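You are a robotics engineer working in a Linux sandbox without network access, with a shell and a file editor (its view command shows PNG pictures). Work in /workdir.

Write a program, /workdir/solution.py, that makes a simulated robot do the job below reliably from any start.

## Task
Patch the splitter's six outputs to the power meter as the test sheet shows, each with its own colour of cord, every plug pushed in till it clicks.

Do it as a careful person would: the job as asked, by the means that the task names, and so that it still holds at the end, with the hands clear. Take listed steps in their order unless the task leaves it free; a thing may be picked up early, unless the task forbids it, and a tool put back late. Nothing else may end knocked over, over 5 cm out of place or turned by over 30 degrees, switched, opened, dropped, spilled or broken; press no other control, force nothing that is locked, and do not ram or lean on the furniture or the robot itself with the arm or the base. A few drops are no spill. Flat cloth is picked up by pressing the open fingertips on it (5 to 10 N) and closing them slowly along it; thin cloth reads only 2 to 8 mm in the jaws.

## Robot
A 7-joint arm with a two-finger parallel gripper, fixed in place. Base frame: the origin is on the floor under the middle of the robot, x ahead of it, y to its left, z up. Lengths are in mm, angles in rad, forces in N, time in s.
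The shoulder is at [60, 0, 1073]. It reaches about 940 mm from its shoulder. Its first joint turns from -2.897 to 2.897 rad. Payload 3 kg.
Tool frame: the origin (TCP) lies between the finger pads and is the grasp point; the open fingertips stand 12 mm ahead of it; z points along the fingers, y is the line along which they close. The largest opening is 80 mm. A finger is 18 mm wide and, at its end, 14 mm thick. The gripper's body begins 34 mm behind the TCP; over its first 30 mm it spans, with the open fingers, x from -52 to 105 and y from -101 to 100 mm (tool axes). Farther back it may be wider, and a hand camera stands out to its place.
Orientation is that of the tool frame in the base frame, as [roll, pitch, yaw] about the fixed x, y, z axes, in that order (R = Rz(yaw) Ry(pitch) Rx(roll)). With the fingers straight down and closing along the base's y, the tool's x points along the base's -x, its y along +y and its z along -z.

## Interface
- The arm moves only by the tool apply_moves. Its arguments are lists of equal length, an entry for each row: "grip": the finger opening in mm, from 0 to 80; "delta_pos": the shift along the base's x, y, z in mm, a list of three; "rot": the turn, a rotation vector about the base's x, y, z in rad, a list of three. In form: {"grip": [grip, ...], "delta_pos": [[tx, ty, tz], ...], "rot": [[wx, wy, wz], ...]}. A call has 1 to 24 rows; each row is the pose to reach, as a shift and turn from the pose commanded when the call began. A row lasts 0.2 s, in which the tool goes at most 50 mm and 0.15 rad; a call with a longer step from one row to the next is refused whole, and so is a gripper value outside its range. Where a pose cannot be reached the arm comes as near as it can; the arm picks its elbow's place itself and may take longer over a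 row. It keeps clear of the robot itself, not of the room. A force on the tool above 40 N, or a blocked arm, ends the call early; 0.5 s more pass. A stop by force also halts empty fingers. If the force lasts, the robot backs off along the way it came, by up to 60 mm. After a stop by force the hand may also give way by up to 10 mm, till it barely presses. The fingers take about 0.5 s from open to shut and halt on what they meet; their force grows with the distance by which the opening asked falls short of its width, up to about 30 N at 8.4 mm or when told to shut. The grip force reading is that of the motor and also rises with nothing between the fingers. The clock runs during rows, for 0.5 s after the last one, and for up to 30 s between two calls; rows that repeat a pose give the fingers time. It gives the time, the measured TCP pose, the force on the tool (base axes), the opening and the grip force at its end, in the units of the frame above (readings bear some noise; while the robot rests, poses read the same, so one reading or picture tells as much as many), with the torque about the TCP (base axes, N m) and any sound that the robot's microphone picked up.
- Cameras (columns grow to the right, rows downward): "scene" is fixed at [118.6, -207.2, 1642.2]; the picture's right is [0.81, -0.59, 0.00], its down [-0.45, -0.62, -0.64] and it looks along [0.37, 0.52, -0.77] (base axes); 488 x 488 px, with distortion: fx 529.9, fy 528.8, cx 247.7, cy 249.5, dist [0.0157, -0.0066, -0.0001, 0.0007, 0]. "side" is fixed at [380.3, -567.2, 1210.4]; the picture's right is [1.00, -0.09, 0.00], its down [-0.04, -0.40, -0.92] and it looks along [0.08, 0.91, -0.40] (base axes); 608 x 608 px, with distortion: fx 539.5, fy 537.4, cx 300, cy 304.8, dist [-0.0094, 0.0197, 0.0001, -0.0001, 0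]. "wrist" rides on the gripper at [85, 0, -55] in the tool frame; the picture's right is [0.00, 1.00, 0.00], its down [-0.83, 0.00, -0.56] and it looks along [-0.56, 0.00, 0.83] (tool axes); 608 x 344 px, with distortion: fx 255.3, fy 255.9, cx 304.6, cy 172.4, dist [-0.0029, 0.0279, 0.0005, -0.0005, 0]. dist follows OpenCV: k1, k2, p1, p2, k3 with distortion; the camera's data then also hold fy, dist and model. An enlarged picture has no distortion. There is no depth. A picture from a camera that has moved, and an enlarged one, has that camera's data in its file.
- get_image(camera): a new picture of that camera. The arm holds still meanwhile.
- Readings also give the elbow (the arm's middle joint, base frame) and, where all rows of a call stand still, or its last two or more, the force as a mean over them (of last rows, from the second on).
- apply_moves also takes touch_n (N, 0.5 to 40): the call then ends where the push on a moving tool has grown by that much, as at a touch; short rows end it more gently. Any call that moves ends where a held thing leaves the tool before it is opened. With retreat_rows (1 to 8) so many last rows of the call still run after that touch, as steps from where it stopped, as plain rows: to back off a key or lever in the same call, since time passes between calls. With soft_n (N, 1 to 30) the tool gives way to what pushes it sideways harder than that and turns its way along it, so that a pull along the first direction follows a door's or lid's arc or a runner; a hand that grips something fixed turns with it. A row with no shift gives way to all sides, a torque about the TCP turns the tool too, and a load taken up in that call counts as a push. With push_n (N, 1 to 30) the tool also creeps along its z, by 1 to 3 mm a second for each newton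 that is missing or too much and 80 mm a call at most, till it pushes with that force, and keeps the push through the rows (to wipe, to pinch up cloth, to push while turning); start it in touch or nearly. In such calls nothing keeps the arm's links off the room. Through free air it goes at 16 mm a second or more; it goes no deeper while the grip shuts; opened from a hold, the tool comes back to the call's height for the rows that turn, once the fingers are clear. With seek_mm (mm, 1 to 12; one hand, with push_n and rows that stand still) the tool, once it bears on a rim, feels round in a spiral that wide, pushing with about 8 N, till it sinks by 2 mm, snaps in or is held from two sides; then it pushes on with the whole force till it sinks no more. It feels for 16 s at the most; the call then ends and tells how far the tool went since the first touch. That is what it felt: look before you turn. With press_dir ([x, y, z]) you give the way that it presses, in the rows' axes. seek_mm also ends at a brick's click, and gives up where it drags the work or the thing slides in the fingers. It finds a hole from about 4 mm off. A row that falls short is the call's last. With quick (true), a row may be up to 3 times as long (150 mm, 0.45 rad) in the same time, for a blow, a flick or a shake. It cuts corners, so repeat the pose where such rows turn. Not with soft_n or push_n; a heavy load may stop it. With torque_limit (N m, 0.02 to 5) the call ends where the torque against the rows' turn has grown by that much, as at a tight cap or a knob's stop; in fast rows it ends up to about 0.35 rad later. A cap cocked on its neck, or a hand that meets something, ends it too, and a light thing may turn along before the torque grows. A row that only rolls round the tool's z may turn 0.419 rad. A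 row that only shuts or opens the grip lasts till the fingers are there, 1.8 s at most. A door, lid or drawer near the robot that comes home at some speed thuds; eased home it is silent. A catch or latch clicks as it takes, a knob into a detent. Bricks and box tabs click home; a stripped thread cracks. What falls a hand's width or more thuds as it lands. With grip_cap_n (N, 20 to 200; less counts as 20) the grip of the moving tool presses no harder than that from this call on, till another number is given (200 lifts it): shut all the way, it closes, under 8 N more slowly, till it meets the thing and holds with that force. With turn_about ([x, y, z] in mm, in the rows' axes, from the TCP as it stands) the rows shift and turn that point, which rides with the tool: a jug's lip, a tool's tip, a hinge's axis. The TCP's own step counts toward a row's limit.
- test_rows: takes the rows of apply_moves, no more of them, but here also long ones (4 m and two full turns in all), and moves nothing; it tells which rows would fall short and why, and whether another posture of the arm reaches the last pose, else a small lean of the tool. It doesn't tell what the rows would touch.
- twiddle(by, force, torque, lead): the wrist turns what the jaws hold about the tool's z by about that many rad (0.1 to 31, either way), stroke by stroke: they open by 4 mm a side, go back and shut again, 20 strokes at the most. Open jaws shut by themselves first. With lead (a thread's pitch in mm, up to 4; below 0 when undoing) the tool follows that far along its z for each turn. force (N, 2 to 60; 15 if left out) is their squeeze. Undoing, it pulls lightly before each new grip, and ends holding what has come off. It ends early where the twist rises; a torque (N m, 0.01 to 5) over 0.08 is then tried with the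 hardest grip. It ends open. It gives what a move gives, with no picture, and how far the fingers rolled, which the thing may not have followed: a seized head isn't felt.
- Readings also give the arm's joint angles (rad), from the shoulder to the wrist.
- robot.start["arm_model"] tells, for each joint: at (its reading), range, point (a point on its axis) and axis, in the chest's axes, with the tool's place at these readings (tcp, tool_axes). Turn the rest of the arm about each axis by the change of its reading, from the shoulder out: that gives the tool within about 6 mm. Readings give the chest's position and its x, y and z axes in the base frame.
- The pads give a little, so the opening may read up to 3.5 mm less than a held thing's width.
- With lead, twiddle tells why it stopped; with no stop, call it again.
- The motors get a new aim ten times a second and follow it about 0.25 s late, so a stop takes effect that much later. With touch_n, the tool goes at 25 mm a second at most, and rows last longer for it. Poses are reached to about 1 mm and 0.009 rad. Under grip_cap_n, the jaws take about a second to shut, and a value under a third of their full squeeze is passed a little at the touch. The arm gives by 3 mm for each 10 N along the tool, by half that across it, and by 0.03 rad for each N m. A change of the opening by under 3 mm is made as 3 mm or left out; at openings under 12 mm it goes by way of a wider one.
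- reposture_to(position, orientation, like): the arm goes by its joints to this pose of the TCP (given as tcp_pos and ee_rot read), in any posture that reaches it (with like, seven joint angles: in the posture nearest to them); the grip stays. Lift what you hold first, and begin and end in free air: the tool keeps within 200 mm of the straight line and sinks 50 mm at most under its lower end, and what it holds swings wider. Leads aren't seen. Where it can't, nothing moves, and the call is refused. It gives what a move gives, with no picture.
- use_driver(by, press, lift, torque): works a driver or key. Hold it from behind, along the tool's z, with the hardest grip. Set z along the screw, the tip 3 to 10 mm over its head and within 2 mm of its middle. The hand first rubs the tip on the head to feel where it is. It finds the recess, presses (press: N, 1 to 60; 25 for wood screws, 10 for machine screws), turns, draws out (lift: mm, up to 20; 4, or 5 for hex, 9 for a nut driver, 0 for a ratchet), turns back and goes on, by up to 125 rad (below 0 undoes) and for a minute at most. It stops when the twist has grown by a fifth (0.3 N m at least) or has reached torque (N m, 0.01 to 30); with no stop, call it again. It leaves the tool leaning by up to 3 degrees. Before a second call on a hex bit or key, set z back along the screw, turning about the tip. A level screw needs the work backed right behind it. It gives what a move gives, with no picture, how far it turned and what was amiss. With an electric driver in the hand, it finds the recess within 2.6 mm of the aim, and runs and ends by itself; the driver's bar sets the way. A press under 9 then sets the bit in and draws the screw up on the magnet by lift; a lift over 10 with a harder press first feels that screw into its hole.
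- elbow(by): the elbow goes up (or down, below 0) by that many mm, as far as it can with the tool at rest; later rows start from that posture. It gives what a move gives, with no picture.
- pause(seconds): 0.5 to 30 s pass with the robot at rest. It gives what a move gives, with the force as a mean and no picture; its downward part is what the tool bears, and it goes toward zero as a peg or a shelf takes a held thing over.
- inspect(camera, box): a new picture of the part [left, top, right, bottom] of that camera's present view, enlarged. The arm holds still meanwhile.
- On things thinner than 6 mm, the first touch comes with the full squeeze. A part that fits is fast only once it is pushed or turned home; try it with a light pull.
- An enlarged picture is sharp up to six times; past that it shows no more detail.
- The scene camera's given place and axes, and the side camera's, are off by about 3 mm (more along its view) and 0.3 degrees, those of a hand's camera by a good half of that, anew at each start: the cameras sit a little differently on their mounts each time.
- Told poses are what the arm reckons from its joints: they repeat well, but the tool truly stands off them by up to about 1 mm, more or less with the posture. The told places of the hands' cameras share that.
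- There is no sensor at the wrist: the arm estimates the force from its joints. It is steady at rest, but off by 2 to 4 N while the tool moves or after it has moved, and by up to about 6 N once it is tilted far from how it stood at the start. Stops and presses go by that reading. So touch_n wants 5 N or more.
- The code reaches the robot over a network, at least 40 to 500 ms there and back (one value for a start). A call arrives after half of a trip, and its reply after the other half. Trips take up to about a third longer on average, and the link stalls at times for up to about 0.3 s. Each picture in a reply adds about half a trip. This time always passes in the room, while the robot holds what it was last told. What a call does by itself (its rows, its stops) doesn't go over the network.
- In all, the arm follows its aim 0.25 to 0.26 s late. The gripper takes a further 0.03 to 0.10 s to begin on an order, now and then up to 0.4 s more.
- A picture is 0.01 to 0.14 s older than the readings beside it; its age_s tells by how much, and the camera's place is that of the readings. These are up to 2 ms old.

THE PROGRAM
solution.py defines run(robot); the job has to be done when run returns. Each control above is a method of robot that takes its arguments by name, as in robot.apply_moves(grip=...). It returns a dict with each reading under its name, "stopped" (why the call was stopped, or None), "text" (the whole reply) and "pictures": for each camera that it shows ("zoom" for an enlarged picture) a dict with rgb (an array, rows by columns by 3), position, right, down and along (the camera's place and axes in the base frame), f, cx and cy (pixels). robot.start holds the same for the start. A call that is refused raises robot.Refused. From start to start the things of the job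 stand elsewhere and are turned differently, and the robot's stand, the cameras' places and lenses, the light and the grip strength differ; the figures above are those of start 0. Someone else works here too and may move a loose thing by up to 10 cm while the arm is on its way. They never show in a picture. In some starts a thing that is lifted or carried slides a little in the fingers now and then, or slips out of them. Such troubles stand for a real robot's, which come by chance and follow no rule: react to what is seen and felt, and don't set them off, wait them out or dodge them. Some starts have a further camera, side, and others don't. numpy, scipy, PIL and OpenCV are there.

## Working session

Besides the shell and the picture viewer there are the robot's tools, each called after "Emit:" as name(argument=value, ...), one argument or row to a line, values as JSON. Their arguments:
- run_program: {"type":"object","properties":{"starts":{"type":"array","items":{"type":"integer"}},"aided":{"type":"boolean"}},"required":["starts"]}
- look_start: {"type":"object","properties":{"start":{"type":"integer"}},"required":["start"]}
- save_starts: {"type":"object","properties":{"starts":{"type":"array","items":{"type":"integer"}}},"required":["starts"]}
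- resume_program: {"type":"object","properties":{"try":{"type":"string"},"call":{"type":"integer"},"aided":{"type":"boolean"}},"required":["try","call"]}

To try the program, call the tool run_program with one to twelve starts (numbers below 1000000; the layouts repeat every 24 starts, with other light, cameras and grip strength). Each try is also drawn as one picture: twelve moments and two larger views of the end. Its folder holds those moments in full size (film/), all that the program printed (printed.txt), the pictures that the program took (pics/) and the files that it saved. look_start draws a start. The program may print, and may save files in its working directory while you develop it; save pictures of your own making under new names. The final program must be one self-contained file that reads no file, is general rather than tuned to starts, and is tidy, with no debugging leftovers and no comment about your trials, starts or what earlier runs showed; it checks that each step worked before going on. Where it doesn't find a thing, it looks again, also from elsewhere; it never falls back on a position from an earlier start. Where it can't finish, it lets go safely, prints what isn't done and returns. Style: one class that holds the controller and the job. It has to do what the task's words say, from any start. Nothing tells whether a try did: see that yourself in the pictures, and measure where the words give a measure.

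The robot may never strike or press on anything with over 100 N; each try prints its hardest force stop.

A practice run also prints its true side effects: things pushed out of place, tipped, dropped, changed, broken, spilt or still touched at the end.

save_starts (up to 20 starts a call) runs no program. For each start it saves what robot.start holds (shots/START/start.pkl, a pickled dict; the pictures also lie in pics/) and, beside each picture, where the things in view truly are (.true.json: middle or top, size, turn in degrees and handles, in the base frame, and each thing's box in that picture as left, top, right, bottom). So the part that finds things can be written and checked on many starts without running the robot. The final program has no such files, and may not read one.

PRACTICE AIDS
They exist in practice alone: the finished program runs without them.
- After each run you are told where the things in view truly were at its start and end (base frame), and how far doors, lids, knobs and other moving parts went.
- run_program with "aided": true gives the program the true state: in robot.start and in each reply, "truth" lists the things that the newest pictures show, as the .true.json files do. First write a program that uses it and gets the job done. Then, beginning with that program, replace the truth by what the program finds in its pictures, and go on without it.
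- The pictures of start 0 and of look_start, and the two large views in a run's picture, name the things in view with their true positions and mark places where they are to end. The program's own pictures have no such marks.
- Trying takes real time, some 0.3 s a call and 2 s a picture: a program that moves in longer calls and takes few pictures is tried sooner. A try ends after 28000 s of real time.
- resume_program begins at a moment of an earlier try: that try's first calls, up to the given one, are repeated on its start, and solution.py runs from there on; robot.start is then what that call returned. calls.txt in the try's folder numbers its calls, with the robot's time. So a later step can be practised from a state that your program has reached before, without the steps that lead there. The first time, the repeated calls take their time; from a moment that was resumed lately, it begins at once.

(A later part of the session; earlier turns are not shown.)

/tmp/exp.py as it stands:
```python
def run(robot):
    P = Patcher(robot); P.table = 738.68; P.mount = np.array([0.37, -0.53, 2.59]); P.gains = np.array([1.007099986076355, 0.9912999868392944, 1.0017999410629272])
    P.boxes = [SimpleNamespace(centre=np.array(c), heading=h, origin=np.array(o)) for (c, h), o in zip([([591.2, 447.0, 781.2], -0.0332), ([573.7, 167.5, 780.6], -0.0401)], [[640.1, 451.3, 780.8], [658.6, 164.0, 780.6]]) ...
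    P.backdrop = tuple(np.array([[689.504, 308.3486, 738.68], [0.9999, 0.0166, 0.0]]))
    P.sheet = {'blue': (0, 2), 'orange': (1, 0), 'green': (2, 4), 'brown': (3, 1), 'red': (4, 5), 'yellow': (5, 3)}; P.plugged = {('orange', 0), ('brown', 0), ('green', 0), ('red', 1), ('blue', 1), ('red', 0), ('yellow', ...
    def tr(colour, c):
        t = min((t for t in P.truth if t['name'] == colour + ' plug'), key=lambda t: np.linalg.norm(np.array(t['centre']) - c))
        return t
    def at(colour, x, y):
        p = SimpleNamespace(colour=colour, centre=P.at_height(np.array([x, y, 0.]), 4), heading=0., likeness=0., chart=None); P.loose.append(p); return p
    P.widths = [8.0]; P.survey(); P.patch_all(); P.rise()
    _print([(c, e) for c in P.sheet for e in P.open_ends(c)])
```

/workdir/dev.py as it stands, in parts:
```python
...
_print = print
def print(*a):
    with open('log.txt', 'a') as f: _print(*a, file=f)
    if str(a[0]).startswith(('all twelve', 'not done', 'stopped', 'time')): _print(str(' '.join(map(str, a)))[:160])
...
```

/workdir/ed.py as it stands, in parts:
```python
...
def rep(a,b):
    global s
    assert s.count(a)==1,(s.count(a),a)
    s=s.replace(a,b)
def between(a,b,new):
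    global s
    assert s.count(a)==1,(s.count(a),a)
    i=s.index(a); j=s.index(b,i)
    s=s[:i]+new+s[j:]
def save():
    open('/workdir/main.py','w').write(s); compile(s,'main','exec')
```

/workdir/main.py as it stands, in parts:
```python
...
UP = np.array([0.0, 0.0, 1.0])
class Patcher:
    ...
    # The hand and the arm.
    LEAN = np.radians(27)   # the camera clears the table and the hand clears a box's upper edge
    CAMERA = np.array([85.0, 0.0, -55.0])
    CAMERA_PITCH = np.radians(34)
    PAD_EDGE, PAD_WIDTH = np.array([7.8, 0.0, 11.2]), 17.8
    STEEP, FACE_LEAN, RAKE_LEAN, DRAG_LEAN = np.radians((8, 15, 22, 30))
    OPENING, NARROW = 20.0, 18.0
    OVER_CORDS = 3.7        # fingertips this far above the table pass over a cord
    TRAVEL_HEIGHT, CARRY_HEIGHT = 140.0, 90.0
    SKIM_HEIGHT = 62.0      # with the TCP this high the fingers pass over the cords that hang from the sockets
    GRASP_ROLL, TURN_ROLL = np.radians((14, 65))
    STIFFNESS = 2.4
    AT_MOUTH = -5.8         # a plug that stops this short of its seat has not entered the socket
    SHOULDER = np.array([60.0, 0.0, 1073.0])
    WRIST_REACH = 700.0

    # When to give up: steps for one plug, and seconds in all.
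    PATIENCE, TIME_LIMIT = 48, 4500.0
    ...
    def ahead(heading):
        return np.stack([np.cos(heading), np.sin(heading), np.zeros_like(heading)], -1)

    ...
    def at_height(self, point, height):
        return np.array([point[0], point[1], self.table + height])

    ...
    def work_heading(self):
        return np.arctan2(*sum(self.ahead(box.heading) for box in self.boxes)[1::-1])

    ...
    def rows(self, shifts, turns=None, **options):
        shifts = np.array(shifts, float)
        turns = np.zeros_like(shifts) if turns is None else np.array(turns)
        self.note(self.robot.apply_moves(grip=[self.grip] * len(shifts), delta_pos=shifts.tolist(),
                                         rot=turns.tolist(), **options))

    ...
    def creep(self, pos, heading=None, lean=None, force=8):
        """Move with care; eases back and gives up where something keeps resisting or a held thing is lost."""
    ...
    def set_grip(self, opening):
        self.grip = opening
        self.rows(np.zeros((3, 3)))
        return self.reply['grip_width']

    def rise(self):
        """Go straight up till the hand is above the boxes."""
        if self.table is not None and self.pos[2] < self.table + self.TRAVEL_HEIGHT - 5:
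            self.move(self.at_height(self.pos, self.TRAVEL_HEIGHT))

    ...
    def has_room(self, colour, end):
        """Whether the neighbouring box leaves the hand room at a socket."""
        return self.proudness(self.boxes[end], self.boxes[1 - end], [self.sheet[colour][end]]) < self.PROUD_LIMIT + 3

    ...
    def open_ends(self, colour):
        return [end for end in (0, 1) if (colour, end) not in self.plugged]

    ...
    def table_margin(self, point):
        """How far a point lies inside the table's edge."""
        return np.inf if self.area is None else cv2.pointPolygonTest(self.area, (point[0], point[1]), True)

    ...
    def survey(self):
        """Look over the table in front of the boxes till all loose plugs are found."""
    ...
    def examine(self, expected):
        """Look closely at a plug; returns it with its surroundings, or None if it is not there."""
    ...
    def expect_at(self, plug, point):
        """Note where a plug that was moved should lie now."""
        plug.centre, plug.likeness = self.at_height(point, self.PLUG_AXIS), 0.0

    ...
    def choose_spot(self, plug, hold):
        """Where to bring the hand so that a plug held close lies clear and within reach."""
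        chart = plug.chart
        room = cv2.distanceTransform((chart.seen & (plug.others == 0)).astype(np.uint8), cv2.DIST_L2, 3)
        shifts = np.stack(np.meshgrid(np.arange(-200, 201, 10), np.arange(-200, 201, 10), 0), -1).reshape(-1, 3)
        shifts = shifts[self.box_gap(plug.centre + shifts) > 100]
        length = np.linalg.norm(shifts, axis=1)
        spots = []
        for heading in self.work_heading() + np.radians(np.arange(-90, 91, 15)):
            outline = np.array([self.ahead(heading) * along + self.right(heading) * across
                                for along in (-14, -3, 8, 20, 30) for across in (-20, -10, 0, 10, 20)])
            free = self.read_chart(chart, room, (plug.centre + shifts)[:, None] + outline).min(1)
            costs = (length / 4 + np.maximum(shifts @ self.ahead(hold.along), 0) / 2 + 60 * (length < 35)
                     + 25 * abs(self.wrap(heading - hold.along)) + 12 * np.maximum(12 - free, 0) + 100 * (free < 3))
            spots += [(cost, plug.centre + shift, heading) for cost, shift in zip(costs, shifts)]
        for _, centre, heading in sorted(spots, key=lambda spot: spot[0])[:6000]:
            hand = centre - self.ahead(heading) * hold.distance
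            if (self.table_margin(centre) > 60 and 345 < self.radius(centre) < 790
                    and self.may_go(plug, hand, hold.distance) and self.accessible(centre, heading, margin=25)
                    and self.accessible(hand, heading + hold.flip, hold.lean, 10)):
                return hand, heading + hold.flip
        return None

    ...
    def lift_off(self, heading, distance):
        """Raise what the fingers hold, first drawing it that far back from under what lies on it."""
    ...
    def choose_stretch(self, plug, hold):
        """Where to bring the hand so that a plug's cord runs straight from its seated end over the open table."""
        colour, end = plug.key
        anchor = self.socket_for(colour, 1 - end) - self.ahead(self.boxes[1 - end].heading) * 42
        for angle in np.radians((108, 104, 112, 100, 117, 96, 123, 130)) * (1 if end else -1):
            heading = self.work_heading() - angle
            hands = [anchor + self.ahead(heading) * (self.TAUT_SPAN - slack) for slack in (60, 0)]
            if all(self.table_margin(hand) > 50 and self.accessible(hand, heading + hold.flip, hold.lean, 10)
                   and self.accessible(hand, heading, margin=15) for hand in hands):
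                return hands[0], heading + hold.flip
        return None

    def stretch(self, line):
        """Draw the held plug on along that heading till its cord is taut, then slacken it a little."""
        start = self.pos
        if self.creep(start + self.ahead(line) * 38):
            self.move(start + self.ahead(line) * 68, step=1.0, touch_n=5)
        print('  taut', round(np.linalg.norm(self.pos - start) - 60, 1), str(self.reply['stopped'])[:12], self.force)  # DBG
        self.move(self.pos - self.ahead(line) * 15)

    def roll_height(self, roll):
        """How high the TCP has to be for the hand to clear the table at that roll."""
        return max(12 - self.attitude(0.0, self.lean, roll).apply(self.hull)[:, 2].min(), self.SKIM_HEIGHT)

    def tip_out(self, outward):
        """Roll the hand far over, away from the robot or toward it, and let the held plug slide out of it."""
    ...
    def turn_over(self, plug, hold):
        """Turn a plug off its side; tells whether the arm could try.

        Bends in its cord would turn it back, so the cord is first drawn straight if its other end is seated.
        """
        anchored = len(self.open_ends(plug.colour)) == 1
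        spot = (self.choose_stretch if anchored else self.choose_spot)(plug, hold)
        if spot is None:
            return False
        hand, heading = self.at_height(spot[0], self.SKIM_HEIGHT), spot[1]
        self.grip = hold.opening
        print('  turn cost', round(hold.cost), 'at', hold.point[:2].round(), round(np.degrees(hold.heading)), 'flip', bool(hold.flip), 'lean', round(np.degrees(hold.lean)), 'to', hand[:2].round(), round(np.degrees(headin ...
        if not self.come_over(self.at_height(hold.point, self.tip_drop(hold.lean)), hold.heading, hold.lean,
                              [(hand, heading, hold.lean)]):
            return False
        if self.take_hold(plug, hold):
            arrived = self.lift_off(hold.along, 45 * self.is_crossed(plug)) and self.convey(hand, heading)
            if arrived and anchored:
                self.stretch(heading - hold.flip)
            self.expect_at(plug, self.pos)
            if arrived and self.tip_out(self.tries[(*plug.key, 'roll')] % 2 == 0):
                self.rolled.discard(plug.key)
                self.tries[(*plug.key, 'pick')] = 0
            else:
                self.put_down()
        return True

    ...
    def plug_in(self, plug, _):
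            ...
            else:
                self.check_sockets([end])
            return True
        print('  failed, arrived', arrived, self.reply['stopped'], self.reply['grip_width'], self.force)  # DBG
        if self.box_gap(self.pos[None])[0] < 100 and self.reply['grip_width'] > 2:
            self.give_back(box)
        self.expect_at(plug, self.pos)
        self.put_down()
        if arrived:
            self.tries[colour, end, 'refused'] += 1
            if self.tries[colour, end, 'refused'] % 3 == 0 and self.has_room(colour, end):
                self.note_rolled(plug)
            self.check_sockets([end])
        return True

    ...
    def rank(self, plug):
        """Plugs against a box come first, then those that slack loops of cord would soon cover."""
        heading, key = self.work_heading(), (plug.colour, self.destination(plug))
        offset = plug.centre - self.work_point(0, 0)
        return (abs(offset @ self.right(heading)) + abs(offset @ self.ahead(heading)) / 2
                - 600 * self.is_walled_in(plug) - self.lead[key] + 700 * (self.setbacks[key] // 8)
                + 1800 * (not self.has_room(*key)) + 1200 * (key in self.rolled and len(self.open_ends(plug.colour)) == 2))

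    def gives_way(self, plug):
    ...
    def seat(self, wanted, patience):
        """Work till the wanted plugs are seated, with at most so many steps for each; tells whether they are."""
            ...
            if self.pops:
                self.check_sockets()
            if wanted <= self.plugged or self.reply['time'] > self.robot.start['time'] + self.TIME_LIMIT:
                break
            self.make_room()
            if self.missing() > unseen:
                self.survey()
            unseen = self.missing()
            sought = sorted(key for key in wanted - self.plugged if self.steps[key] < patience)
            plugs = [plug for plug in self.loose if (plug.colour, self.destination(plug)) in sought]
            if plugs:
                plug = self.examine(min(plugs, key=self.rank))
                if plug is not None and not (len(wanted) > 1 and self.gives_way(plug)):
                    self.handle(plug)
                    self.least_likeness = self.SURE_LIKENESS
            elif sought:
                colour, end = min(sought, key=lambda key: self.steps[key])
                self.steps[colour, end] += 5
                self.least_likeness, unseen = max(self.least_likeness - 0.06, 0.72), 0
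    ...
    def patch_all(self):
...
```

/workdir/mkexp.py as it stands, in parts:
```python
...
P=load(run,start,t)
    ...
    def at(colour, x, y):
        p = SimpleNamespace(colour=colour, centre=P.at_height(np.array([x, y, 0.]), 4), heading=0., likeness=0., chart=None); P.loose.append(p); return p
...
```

View /workdir/v/a.png

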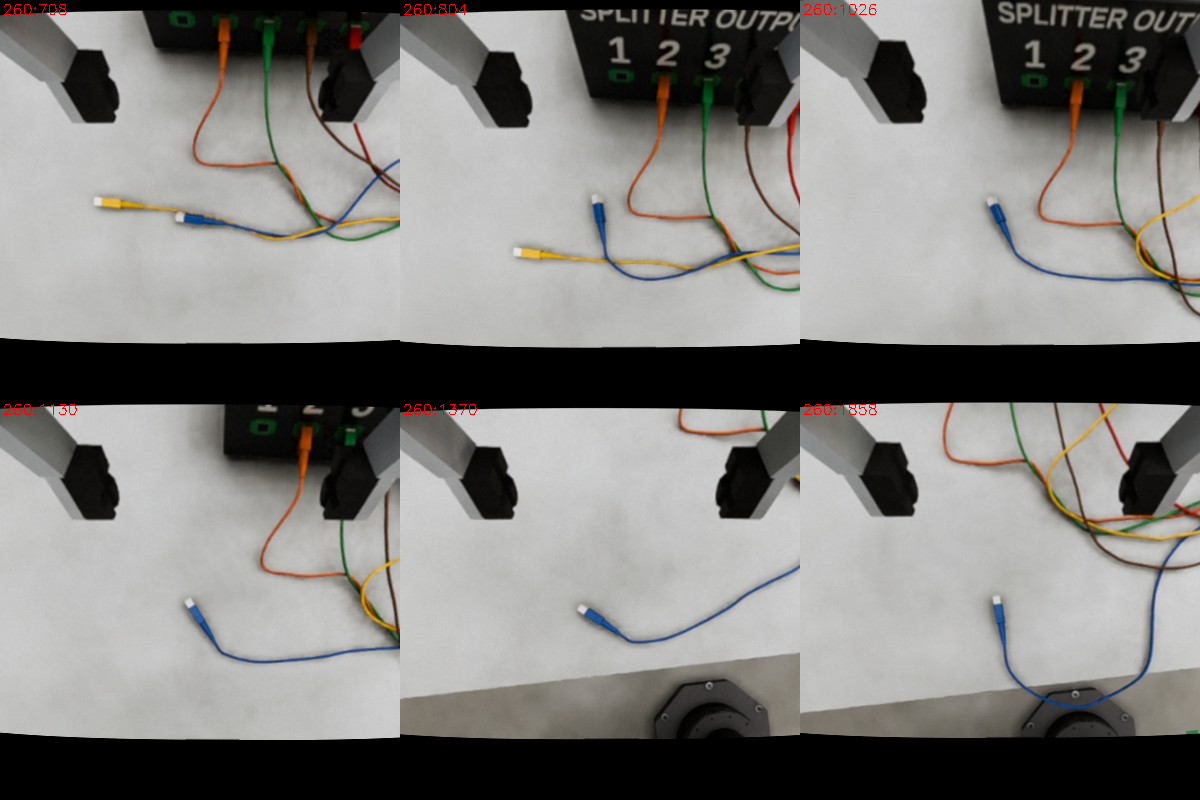

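```bash
cd /workdir; cat mkexp.py; echo ----; cat xlib.txt; echo ----; cat xall.txt; echo ----; cat dev.py; ls x*.txt
```

```text
"""mkexp.py RUN START T BODY: solution.py that resumes with the state of that run at time T"""
import sys,subprocess
from rl import *
run,start,t=sys.argv[1],int(sys.argv[2]),int(sys.argv[3])
P=load(run,start,t)
P0=load(run,start,0)
org=[b.origin.round(1).tolist() for b in P.boxes]
pre=f'''def run(robot):
    P = Patcher(robot); P.table = {P.table}; P.mount = np.array({P.mount.tolist()}); P.gains = np.array({P.gains.round(4).tolist()})
    P.boxes = [SimpleNamespace(centre=np.array(c), heading=h, origin=np.array(o)) for (c, h), o in zip({[(b.centre.round(1).tolist(),round(float(b.heading),4)) for b in P.boxes]}, {org})]
    P.backdrop = tuple(np.array({np.array(P.backdrop).round(4).tolist()}))
    P.sheet = {good}; P.plugged = {P.plugged or 'set()'}
    def tr(colour, c):
        t = min((t for t in P.truth if t['name'] == colour + ' plug'), key=lambda t: np.linalg.norm(np.array(t['centre']) - c))
        return t
    def at(colour, x, y):
        p = SimpleNamespace(colour=colour, centre=P.at_height(np.array([x, y, 0.]), 4), heading=0., likeness=0., chart=None); P.loose.append(p); return p
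'''
open('/tmp/exp.py','w').write(pre+''.join('    '+l for l in open(sys.argv[4])))
import os
subprocess.run(['python3','dev.py','/tmp/exp.py'],env={**os.environ,'CAP':'99999'})
print('call',max(int(l.split()[0]) for l in open(P.dir+'/calls.txt') if l[0].isdigit() and float(l.split()[1])<=t+0.6))
----
P.widths = [8.0]
def grab(plug, lean):
    P.grip = 20.0
    pt = plug.centre + P.ahead(plug.heading) * 3
    ok = P.come_over(P.at_height(pt, P.tip_drop(lean)), plug.heading, lean)
    h = P.lower(pt, plug.heading, lean, 3.0); w = P.set_grip(0.0)
    print('X grab', plug.centre.round(), round(np.degrees(plug.heading)), ok, round(h, 1), 'width', w)
    return w
def rel_height(lean, roll):
    return -P.attitude(0., lean, roll).apply(P.hull)[:, 2].min() + 7
def drop(plug, roll, lean=None):
    lean = P.lean if lean is None else lean
    z = rel_height(lean, roll)
    for s in (0.35, 0.7, 1.0):
        ok = P.move(P.at_height(P.pos, max(rel_height(lean, roll * s) + 4 * (s < 1), P.pos[2] - P.table)), lean=lean, roll=roll * s, touch_n=14)
    print('X drop', ok, P.reply['stopped'], round(z), round(np.degrees(P.roll)), P.reply['grip_width'])
    P.expect_at(plug, P.pos)
    P.set_grip(45.0)
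    P.move(P.pos - P.rot.apply(UP) * 30 + UP * 10, roll=P.roll)
    P.move(P.at_height(P.pos, 170), roll=P.roll); P.move(P.pos)
def stretch(plug, span):
    colour, end = plug.key
    mate = P.socket_for(colour, 1 - end) - P.ahead(P.boxes[1 - end].heading) * 50
    side = 1 if end else -1
    best = None
    for back in (170, 150, 190, 130):
        d = back - (P.work_point(0, 0) - mate) @ P.ahead(P.work_heading())
        pt = mate + side * P.right(P.work_heading()) * np.sqrt(span ** 2 - d * d) - P.ahead(P.work_heading()) * d
        h = np.arctan2(*(pt - mate)[1::-1])
        if P.accessible(pt, h, P.lean, 10): best = pt, h; break
    pt, h = best
    P.draw_back(P.heading, 3)
    ok = P.convey(P.at_height(pt - P.ahead(h) * 50, 45), h); f0 = P.force
    print('X conveyed', ok, P.pos.round(), f0)
    for k in range(20):
        if np.linalg.norm((P.pos - mate)[:2]) > span: break
        P.rows(np.outer([2, 4, 4], P.ahead(h)))
        if (f0 - P.force) @ P.ahead(h) > 4: break
    print('X stretched', round(np.linalg.norm((P.pos - mate)[:2])), (P.force - f0).round(1), P.reply['grip_width'])
    P.move(P.pos - P.ahead(h) * 25)
shots = []
def snap(plug):
    v = P.aim_at(plug.centre, 150, P.work_heading())
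    z = P.close_up(v, plug.centre - P.ahead(plug.heading) * 30, 250)
    shots.append(cv2.resize(np.clip(z.rgb[..., ::-1], 0, 255).astype(np.uint8), (400, 320)))
    rows = shots + [shots[0] * 0] * (-len(shots) % 3)
    cv2.imwrite('shots.png', np.vstack([np.hstack(rows[i:i + 3]) for i in range(0, len(rows), 3)]))
----
P.widths = [8.0]; P.survey(); P.patch_all(); P.rise()
_print([(c, e) for c in P.sheet for e in P.open_ends(c)])
----
"""solution.py for development: the debug prints go to a file, so the tool's reply stays short"""
import sys,os
s=open('/workdir/main.py').read(); s=s[:s.index('\ndef run(robot):')]
s=s.replace("UP = np.array([0.0, 0.0, 1.0])","""UP = np.array([0.0, 0.0, 1.0])
_print = print
def print(*a):
    with open('log.txt', 'a') as f: _print(*a, file=f)
    if str(a[0]).startswith(('all twelve', 'not done', 'stopped', 'time')): _print(str(' '.join(map(str, a)))[:160])
""",1)
cap=os.environ.get('CAP','1900')
s=s.replace("    def examine(self, expected):\n","    def examine(self, expected):\n        if self.reply['time'] > %s: raise RuntimeError('cap')\n"%cap,1)
s=s.replace("        print(round(self.reply['time']), 'handle',","""        ts = [t for t in getattr(self, 'truth', None) or [] if t['name'] == plug.colour + ' plug' and np.linalg.norm(np.array(t['centre']) - plug.centre) < 30]
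        if ts and (abs(self.wrap(plug.heading - np.radians(ts[0]['yaw'] + 90))) > 0.2 or np.linalg.norm(np.array(ts[0]['centre']) - plug.centre) > 3): print('  truth off', (np.array(ts[0]['centre']) - plug.centre).round(1), round(np.degrees(self.wrap(plug.heading - np.radians(ts[0]['yaw'] + 90)))), ts[0].get('foot_top_z'))
        print(round(self.reply['time']), 'handle',""",1)
s=s.replace("        self.clicks += str(","        self.truth = reply.get('truth') or getattr(self, 'truth', None)\n        self.clicks += str(",1)
tail=open(sys.argv[1]).read() if len(sys.argv)>1 else "\ndef run(robot):\n    Patcher(robot).run()\n"
open('/workdir/solution.py','w').write(s+'\n'+tail)
x1.txt
xall.txt
xlib.txt
```

View /workdir/runs/082_start260/film.png

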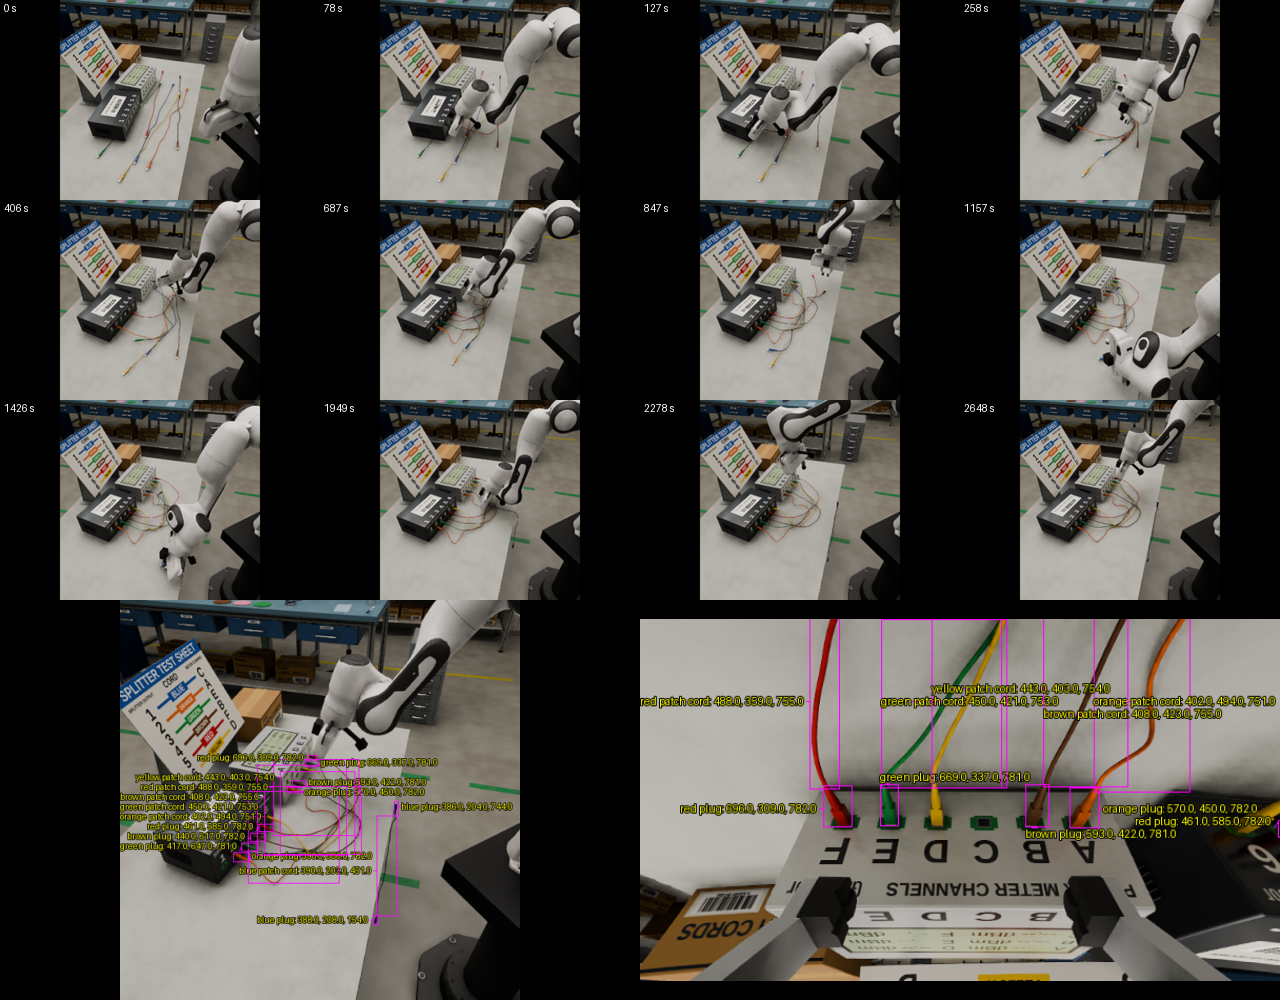

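```bash
cd /workdir; cat xlib.txt > x1.txt; cat >> x1.txt <<'EOF'
p = at('blue', 273, 673)
for k in range(3):
    p = P.examine(p); snap(p)
    w = grab(p, P.LEAN)
    if w > 7.4: break
    P.lift_off(p.heading, 0)
    line = P.work_heading() + np.radians(80)
    top = P.at_height(P.pos - P.ahead(line) * 90, 300)
    print('X up', P.creep(P.at_height(P.pos - P.ahead(line) * 30, 150)), P.creep(top, line), P.force)
    P.robot.pause(seconds=3)
    low = P.at_height(top + P.ahead(line) * 110, 95)
    print('X down', P.creep(low, line), P.force)
    P.expect_at(p, P.pos)
    P.tip_out(False)
p = P.examine(p); snap(p)
P.set_grip(20.); P.rise()
EOF
python3 mkexp.py 082 260 1026 x1.txt
```

```text
call 573
```

Emit:
resume_program(
  try="082_start260",
  call=573,
)

```text
start 260: the program ran to its end; ended at 1113 s after 44 calls; force stops 1, the hardest at 40 N; side effects: none; picture: runs/083_start260/film.png
truly, at the start (base frame, mm): blue patch cord middle [422.0, 450.0, 742.0]; blue plug middle [222.0, 671.0, 744.0], turned 43.0 degrees; blue plug middle [622.0, 229.0, 744.0], turned -138.0 degrees; orange patch cord middle [351.0, 404.0, 742.0]; orange plug middle [167.0, 635.0, 744.0], turned 39.0 degrees; orange plug middle [534.0, 175.0, 744.0], turned -135.0 degrees; green patch cord middle [497.0, 552.0, 742.0]; green plug middle [329.0, 798.0, 744.0], turned 34.0 degrees; green plug middle [667.0, 307.0, 747.0], turned -145.0 degrees; brown patch cord middle [440.0, 299.0, 742.0]; brown plug middle [196.0, 471.0, 744.0], turned 55.0 degrees; brown plug middle [684.0, 128.0, 744.0], turned -125.0 degrees; red patch cord middle [566.0, 386.0, 742.0]; red plug middle [329.0, 568.0, 744.0], turned 51.0 degrees; red plug middle [803.0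, 206.0, 744.0], turned -127.0 degrees; yellow patch cord middle [338.0, 503.0, 742.0]
truly, at the end (base frame, mm): blue patch cord middle [406.0, 462.0, 744.0]; blue plug middle [268.0, 700.0, 746.0], turned -8.0 degrees; blue plug middle [642.0, 333.0, 746.0], turned -143.0 degrees; orange patch cord middle [396.0, 508.0, 751.0]; orange plug middle [396.0, 680.0, 782.0], turned -56.0 degrees; orange plug middle [570.0, 450.0, 783.0], turned -47.0 degrees; green patch cord middle [444.0, 442.0, 752.0]; green plug middle [417.0, 647.0, 781.0], turned -55.0 degrees; green plug middle [670.0, 336.0, 782.0], turned -48.0 degrees; brown patch cord middle [436.0, 432.0, 756.0]; brown plug middle [440.0, 617.0, 782.0], turned -55.0 degrees; brown plug middle [594.0, 421.0, 782.0], turned -48.0 degrees; red patch cord middle [493.0, 358.0, 755.0]; red plug middle [461.0, 585.0, 782.0], turned -55.0 degrees; red plug middle [696.0, 309.0, 782.0], turned -48.0 degrees; yellow patch cord middle [440.0, 442.0, 756.0]
```

```bash
cd /workdir; cut -c1-200 runs/083_start260/log.txt
```

```text
      @ 1044 None stopped in row 1: the force on the tool passed its limit at 40 N (the  [0.0, -1.0, 1.0]
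X grab [273. 673. 741.] 63 True 2.8 width 6.8
X up True True [-1.5  0.1 -0.9]
X down True [-1.1 -0.7  1.8]
  tip? -65 103
  tip -65 93 None 6.8
X grab [267. 697. 741.] 82 True 2.6 width 10.6
```

View /workdir/runs/083_start260/shots.png

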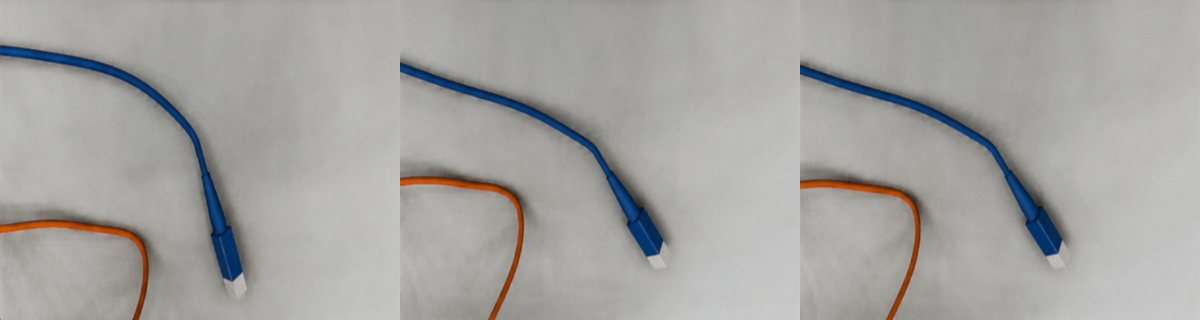

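```bash
cd /workdir; cp main.py main_v7.py; sed -n 574,584p runs/083_start260/calls.txt | cut -c1-200; cat > /tmp/x.py <<'EOF'
from ed import *
rep('''        """Where to bring the hand so that a plug's cord runs straight from its seated end over the open table."""''',
    '''        """Where to bring the hand so that a plug's cord runs straight from its other socket over the open table."""''')
rep('''    def roll_height(self, roll):''', '''    def dangle(self, line):
        """Let the cord hang from the held plug for a moment, then lay it out along that heading again."""
        spot = self.pos
        if self.creep(self.at_height(spot - self.ahead(line) * 110, self.HANG_HEIGHT)):
            self.rows(np.zeros((10, 3)))
        self.creep(spot + UP * 30)

    def roll_height(self, roll):''')
between('''        Bends in its cord would turn it back, so''', '''        hand, heading = self.at_height(spot[0], self.SKIM_HEIGHT), spot[1]''',
'''        Bends in its cord would turn it back: they are drawn out if the other end is seated, else hung out.
        """
        anchored = len(self.open_ends(plug.colour)) == 1
        spot = self.choose_stretch(plug, hold)
        if spot is None:
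            return False
''')
rep('''            if arrived and anchored:
                self.stretch(heading - hold.flip)
''', '''            if arrived:
                (self.stretch if anchored else self.dangle)(heading - hold.flip)
''')
rep("    TRAVEL_HEIGHT, CARRY_HEIGHT = 140.0, 90.0\n", "    TRAVEL_HEIGHT, CARRY_HEIGHT, HANG_HEIGHT = 140.0, 90.0, 300.0\n")
rep('''        length = np.linalg.norm(shifts, axis=1)
        spots = []
''', '''        length = np.linalg.norm(shifts, axis=1)
        near_edge = np.maximum([110 - self.table_margin(plug.centre + shift) for shift in shifts], 0)
        spots = []
''')
rep('''            costs = (length / 4 + np.maximum(shifts''', '''            costs = (near_edge + length / 4 + np.maximum(shifts''')
rep('''                + 1800 * (not self.has_room(*key)) + 1200 * (key in self.rolled and len(self.open_ends(plug.colour)) == 2))
''', '''                + 1800 * (not self.has_room(*key)))

    def awaits_mate(self, colour, end):
        """Whether a plug that lies on its side had better wait till the other end of its cord is seated."""
        mate = colour, 1 - end
        return (colour, end) in self.rolled and mate not in self.plugged | self.rolled and self.steps[mate] < 16
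''')
rep('''            sought = sorted(key for key in wanted - self.plugged if self.steps[key] < patience)
''', '''            sought = sorted(key for key in wanted - self.plugged
                            if self.steps[key] < patience and not self.awaits_mate(*key))
''')
save()
EOF
PYTHONPATH=/workdir python3 /tmp/x.py; cat ed.py; sed -n '/def turn_over/,/def convey/p' main.py
```

```text
574 1027.5 s apply_moves
575 1027.8 s get_image
576 1030.0 s apply_moves
577 1030.2 s get_image
578 1030.4 s inspect
579 1031.7 s apply_moves
580 1034.0 s apply_moves
581 1034.1 s test_rows
582 1039.3 s apply_moves
583 1040.4 s apply_moves
584 1042.6 s apply_moves
"""tiny editor for main.py"""
s=open('/workdir/main.py').read()
def rep(a,b):
    global s
    assert s.count(a)==1,(s.count(a),a)
    s=s.replace(a,b)
def between(a,b,new):
    global s
    assert s.count(a)==1,(s.count(a),a)
    i=s.index(a); j=s.index(b,i)
    s=s[:i]+new+s[j:]
def save():
    open('/workdir/main.py','w').write(s); compile(s,'main','exec')
    def turn_over(self, plug, hold):
        """Turn a plug off its side; tells whether the arm could try.

        Bends in its cord would turn it back: they are drawn out if the other end is seated, else hung out.
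        """
        anchored = len(self.open_ends(plug.colour)) == 1
        spot = self.choose_stretch(plug, hold)
        if spot is None:
            return False
        hand, heading = self.at_height(spot[0], self.SKIM_HEIGHT), spot[1]
        self.grip = hold.opening
        print('  turn cost', round(hold.cost), 'at', hold.point[:2].round(), round(np.degrees(hold.heading)), 'flip', bool(hold.flip), 'lean', round(np.degrees(hold.lean)), 'to', hand[:2].round(), round(np.degrees(heading)), anchored)  # DBG
        if not self.come_over(self.at_height(hold.point, self.tip_drop(hold.lean)), hold.heading, hold.lean,
                              [(hand, heading, hold.lean)]):
            return False
        if self.take_hold(plug, hold):
            arrived = self.lift_off(hold.along, 45 * self.is_crossed(plug)) and self.convey(hand, heading)
            if arrived:
                (self.stretch if anchored else self.dangle)(heading - hold.flip)
            self.expect_at(plug, self.pos)
            if arrived and self.tip_out(self.tries[(*plug.key, 'roll')] % 2 == 0):
                self.rolled.discard(plug.key)
                self.tries[(*plug.key, 'pick')] = 0
            else:
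                self.put_down()
        return True

    def convey(self, goal, heading):
```

```bash
cd /workdir; cat > x1.txt <<'EOF'
P.widths = [7.9, 7.6, 8.0, 7.6]
P.survey()
P.rolled.add(('blue', 0)); P.steps['blue', 1] = 16
P.seat({('blue', 0)}, 10)
P.steps['blue', 1] = 0
P.patch_all(); P.rise()
_print([(c, e) for c in P.sheet for e in P.open_ends(c)])
EOF
python3 mkexp.py 082 260 1026 x1.txt
```

```text
call 573
```

Emit:
resume_program(
  try="082_start260",
  call=573,
)

```text
start 260: the program ran to its end; ended at 1650 s after 327 calls; force stops 0; side effects: none; picture: runs/084_start260/film.png
truly, at the start (base frame, mm): blue patch cord middle [422.0, 450.0, 742.0]; blue plug middle [222.0, 671.0, 744.0], turned 43.0 degrees; blue plug middle [622.0, 229.0, 744.0], turned -138.0 degrees; orange patch cord middle [351.0, 404.0, 742.0]; orange plug middle [167.0, 635.0, 744.0], turned 39.0 degrees; orange plug middle [534.0, 175.0, 744.0], turned -135.0 degrees; green patch cord middle [497.0, 552.0, 742.0]; green plug middle [329.0, 798.0, 744.0], turned 34.0 degrees; green plug middle [667.0, 307.0, 747.0], turned -145.0 degrees; brown patch cord middle [440.0, 299.0, 742.0]; brown plug middle [196.0, 471.0, 744.0], turned 55.0 degrees; brown plug middle [684.0, 128.0, 744.0], turned -125.0 degrees; red patch cord middle [566.0, 386.0, 742.0]; red plug middle [329.0, 568.0, 744.0], turned 51.0 degrees; red plug middle [803.0, 206.0, 744.0], turned -127.0 degrees; yellow patch cord middle [338.0, 503.0, 742.0]
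truly, at the end (base frame, mm): blue patch cord middle [410.0, 478.0, 755.0]; blue plug middle [376.0, 712.0, 782.0], turned -55.0 degrees; blue plug middle [614.0, 395.0, 783.0], turned -50.0 degrees; orange patch cord middle [397.0, 495.0, 750.0]; orange plug middle [397.0, 681.0, 781.0], turned -56.0 degrees; orange plug middle [566.0, 454.0, 782.0], turned -49.0 degrees; green patch cord middle [443.0, 429.0, 753.0]; green plug middle [418.0, 649.0, 782.0], turned -55.0 degrees; green plug middle [660.0, 335.0, 781.0], turned -52.0 degrees; brown patch cord middle [446.0, 436.0, 755.0]; brown plug middle [441.0, 619.0, 782.0], turned -55.0 degrees; brown plug middle [590.0, 424.0, 782.0], turned -51.0 degrees; red patch cord middle [474.0, 373.0, 753.0]; red plug middle [461.0, 586.0, 782.0], turned -55.0 degrees; red plug middle [688.0, 308.0, 782.0], turned -50.0 degrees; yellow patch cord middle [497.0, 413.0, 773.0]
[]
```

```bash
cd /workdir; W=220 ./C 084 260; grep -n "survey\|fish\|not there" runs/084_start260/log.txt | cut -c1-250
```

```text
1108 blu0 (273,673,63) .98 t0 D|turn c-260 63 flip False 147 False|h3.5|w6.8|tip? 65 6|tip? -65 163|
1166 blu0 (160,658,146) .98 t1 D|turn c-218 146 flip False lean 8 147 False|h3.5|w7.6|tip? -65 192|tip -65 90 None 7.6|
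1221 blu0 (158,685,149) .99 t2 D|pdeep 1 8 |insert 0 -3.2 z -0.6|rm 34.9 10.1 moved 40.1|check 0 [(inf, 'blue', 0)]|the blue plug at output 1 was pressed home|S1|rm 34.5 10.1 moved 40.5|rm 42 13.6 moved 0.4|fish blue 1 8
1348 blu1 (576,361,4) .0 t5|R50 c212 4 8 cord|h3.8|no blue [576 361 742] 0|S1|rm 34.5 10.7 moved 40.5|rm 42 13.6 moved 0.4|fish blue 1 64 (array([460., 360., 742]), 130)|
1419 blu1 (460,360,-18) .0 t11 D X|R170 c282 -24 -24 cord|h4.4|no blue [460 360 742] 0|S0|
1454 blu1 (593,334,-59) .74 t12 X|rake d 100 c33 stroke 94|h0.8|
1476 blu1 (578,315,-28) .83 t13|drag h10.9|
1496 blu1 (578,309,-28) .88 t14 D|phigh 4.2 10.6 |pdeep 1 0 0.24434609527920614|
1526 blu1 (583,319,-17) .93 t15|R-3 c80 21 sk38 8 body|h3.4|w8.7|
1561 blu1 (570,310,2) .99 t16|R-3 c81 2 8 body|h3.5|w8|
1590 blu1 (554,282,-1) .98 t17 D|pdeep 4 8 |insert 0 0.6 z 0.1|OK|rm 34.5 10.7 moved 40.7|rm 39.9 10.2 moved 4.1
1:survey 1065 missing 1 [('blue', 276, 673, 62, 0.92, 236)]
2:survey 1106 missing 1 [('blue', 275, 673, 63, 0.93, 236)]
44:survey 1340 missing 1 []
60:fish blue 1 87 (array([576., 361., 742.]), 15.0)
65:not there blue [576. 361. 742.] 0.0
66:survey 1410 missing 1 []
82:fish blue 1 64 (array([460., 360., 742.]), 130.0)
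87:not there blue [460. 360. 742.] 0.0
88:survey 1451 missing 0 [('blue', 592, 337, -58, 0.78, 201)]
```

```bash
cd /workdir; cat > _a.py <<'EOF'
import glob,re
from collections import Counter
for d in sorted(glob.glob('runs/0[5-8]*_start*')):
    try: L=open(d+'/log.txt').read().split('\n')
    except: continue
    ok=Counter(); bad=Counter(); side=Counter(); w=None
    for i,l in enumerate(L):
        m=re.match(r'\s+pick (high|deep) (\S+) (\S+)',l)
        if m:
            if w is not None: side[w]+=1
            w=float(m[3]) if 6<float(m[3])<9.4 else None
        elif w is not None and ('clicked in' in l or 'pressed home' in l): ok[w]+=1; w=None
        elif w is not None and 'failed, arrived True' in l: bad[w]+=1; w=None
        elif w is not None and 'failed, arrived False' in l: w=None
        elif w is not None and ' handle ' in l: side[w]+=1; w=None
    if sum(ok.values())>6: print(d[5:], dict(sorted(ok.items())), 'BAD',dict(bad) or '', 'SIDE', dict(side) or '')
EOF
python3 _a.py
```

```text
050_start14 {7.8: 11, 8.1: 1} BAD {7.8: 1, 8.1: 1} SIDE {7.8: 1}
050_start2 {7.6: 2, 7.8: 7, 8.0: 2} BAD {7.0: 1} SIDE {7.2: 1, 7.0: 1}
050_start20 {7.7: 1, 7.9: 9} BAD  SIDE 
050_start4 {7.8: 9, 8.2: 1} BAD  SIDE 
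059_start0 {7.6: 1, 7.8: 1, 8.0: 10} BAD  SIDE 
059_start10 {7.8: 11, 8.1: 1} BAD  SIDE 
059_start12 {7.7: 2, 7.8: 10} BAD  SIDE 
059_start13 {7.8: 1, 8.0: 10, 8.4: 1} BAD  SIDE 
059_start15 {7.6: 1, 7.7: 3, 7.8: 6, 8.0: 2} BAD  SIDE 
059_start16 {7.7: 2, 7.9: 9, 8.1: 1} BAD  SIDE 
059_start17 {7.7: 2, 7.8: 10} BAD  SIDE 
059_start18 {7.8: 4, 7.9: 5, 8.2: 4} BAD  SIDE {7.2: 1}
059_start3 {7.6: 3, 7.8: 9} BAD  SIDE 
059_start5 {7.8: 3, 8.1: 9} BAD  SIDE 
059_start7 {7.5: 4, 7.8: 6, 8.1: 1} BAD  SIDE 
059_start8 {7.7: 3, 7.9: 9} BAD  SIDE 
065_start100 {7.8: 12} BAD  SIDE 
065_start102 {7.6: 2, 7.8: 10} BAD  SIDE 
065_start105 {7.7: 2, 7.8: 10} BAD  SIDE 
065_start107 {7.7: 1, 7.9: 11} BAD  SIDE 
065_start110 {7.8: 4, 7.9: 8} BAD {7.9: 2} SIDE 
065_start115 {7.5: 3, 7.8: 8, 8.2: 1} BAD  SIDE 
065_start116 {7.7: 4, 8.0: 8} BAD  SIDE 
065_start117 {7.9: 11, 8.3: 1} BAD  SIDE 
065_start118 {7.8: 3, 8.1: 7, 8.2: 1} BAD {8.1: 1, 7.2: 1} SIDE {7.3: 2, 7.2: 5, 7.0: 1}
065_start119 {8.0: 11, 9.2: 1} BAD {8.8: 1} SIDE 
065_start97 {7.8: 10, 8.1: 2} BAD  SIDE 
065_start98 {7.7: 10, 7.9: 1, 8.1: 1} BAD  SIDE 
073_start192 {7.8: 9, 8.1: 2, 8.4: 1} BAD  SIDE 
073_start195 {7.5: 1, 7.8: 11} BAD  SIDE 
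073_start197 {7.8: 12} BAD  SIDE 
073_start199 {7.8: 6, 8.1: 6} BAD  SIDE 
073_start200 {7.7: 12} BAD  SIDE 
073_start202 {7.6: 12} BAD  SIDE 
073_start204 {7.8: 3, 8.0: 9} BAD  SIDE 
073_start205 {7.6: 9, 7.9: 3} BAD  SIDE 
073_start206 {7.5: 1, 7.8: 12} BAD {7.8: 1} SIDE 
073_start207 {7.5: 2, 7.8: 10} BAD  SIDE 
073_start208 {7.8: 3, 7.9: 8, 8.1: 1} BAD  SIDE 
073_start209 {7.6: 3, 7.8: 6, 8.1: 3} BAD  SIDE 
074_start193 {7.8: 11, 8.1: 1} BAD  SIDE 
074_start194 {7.8: 4, 8.1: 7, 8.7: 1} BAD  SIDE 
074_start196 {7.8: 3, 8.1: 8} BAD {7.3: 1, 7.0: 1} SIDE {7.3: 4, 7.0: 4}
074_start198 {7.8: 3, 8.0: 7, 8.3: 1, 8.5: 1} BAD  SIDE 
074_start201 {7.7: 12, 7.9: 1} BAD  SIDE 
074_start203 {7.8: 12} BAD  SIDE 
074_start210 {7.6: 6, 7.8: 5} BAD {7.1: 1, 7.8: 2} SIDE {7.1: 1, 6.9: 1}
074_start211 {7.5: 3, 7.8: 7, 8.1: 2} BAD  SIDE 
074_start212 {7.7: 1, 7.8: 10, 8.1: 1} BAD  SIDE 
074_start213 {7.8: 12} BAD  SIDE 
074_start214 {7.8: 12} BAD {7.8: 1} SIDE 
074_start230 {7.7: 11, 7.9: 1} BAD  SIDE 
082_start240 {7.8: 5, 8.0: 6, 8.2: 1} BAD  SIDE 
082_start242 {7.9: 1, 8.0: 9, 8.1: 1} BAD  SIDE {8.0: 1}
082_start243 {7.8: 2, 7.9: 9, 8.1: 1, 8.2: 1} BAD  SIDE 
082_start244 {7.7: 3, 7.8: 8, 7.9: 1} BAD  SIDE 
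082_start248 {7.7: 1, 7.9: 10, 8.2: 1} BAD  SIDE 
082_start249 {7.8: 3, 8.0: 9} BAD {7.6: 2} SIDE {7.2: 2, 7.0: 2, 7.4: 1}
082_start252 {7.5: 3, 7.8: 9} BAD  SIDE 
082_start254 {7.7: 4, 8.0: 8} BAD  SIDE 
082_start258 {7.7: 2, 7.8: 2, 7.9: 7, 8.1: 1} BAD  SIDE 
082_start259 {7.6: 4, 7.9: 8} BAD  SIDE 
082_start260 {7.6: 8, 8.0: 2} BAD {7.2: 1} SIDE {6.8: 15}
082_start262 {7.8: 12} BAD  SIDE 
```

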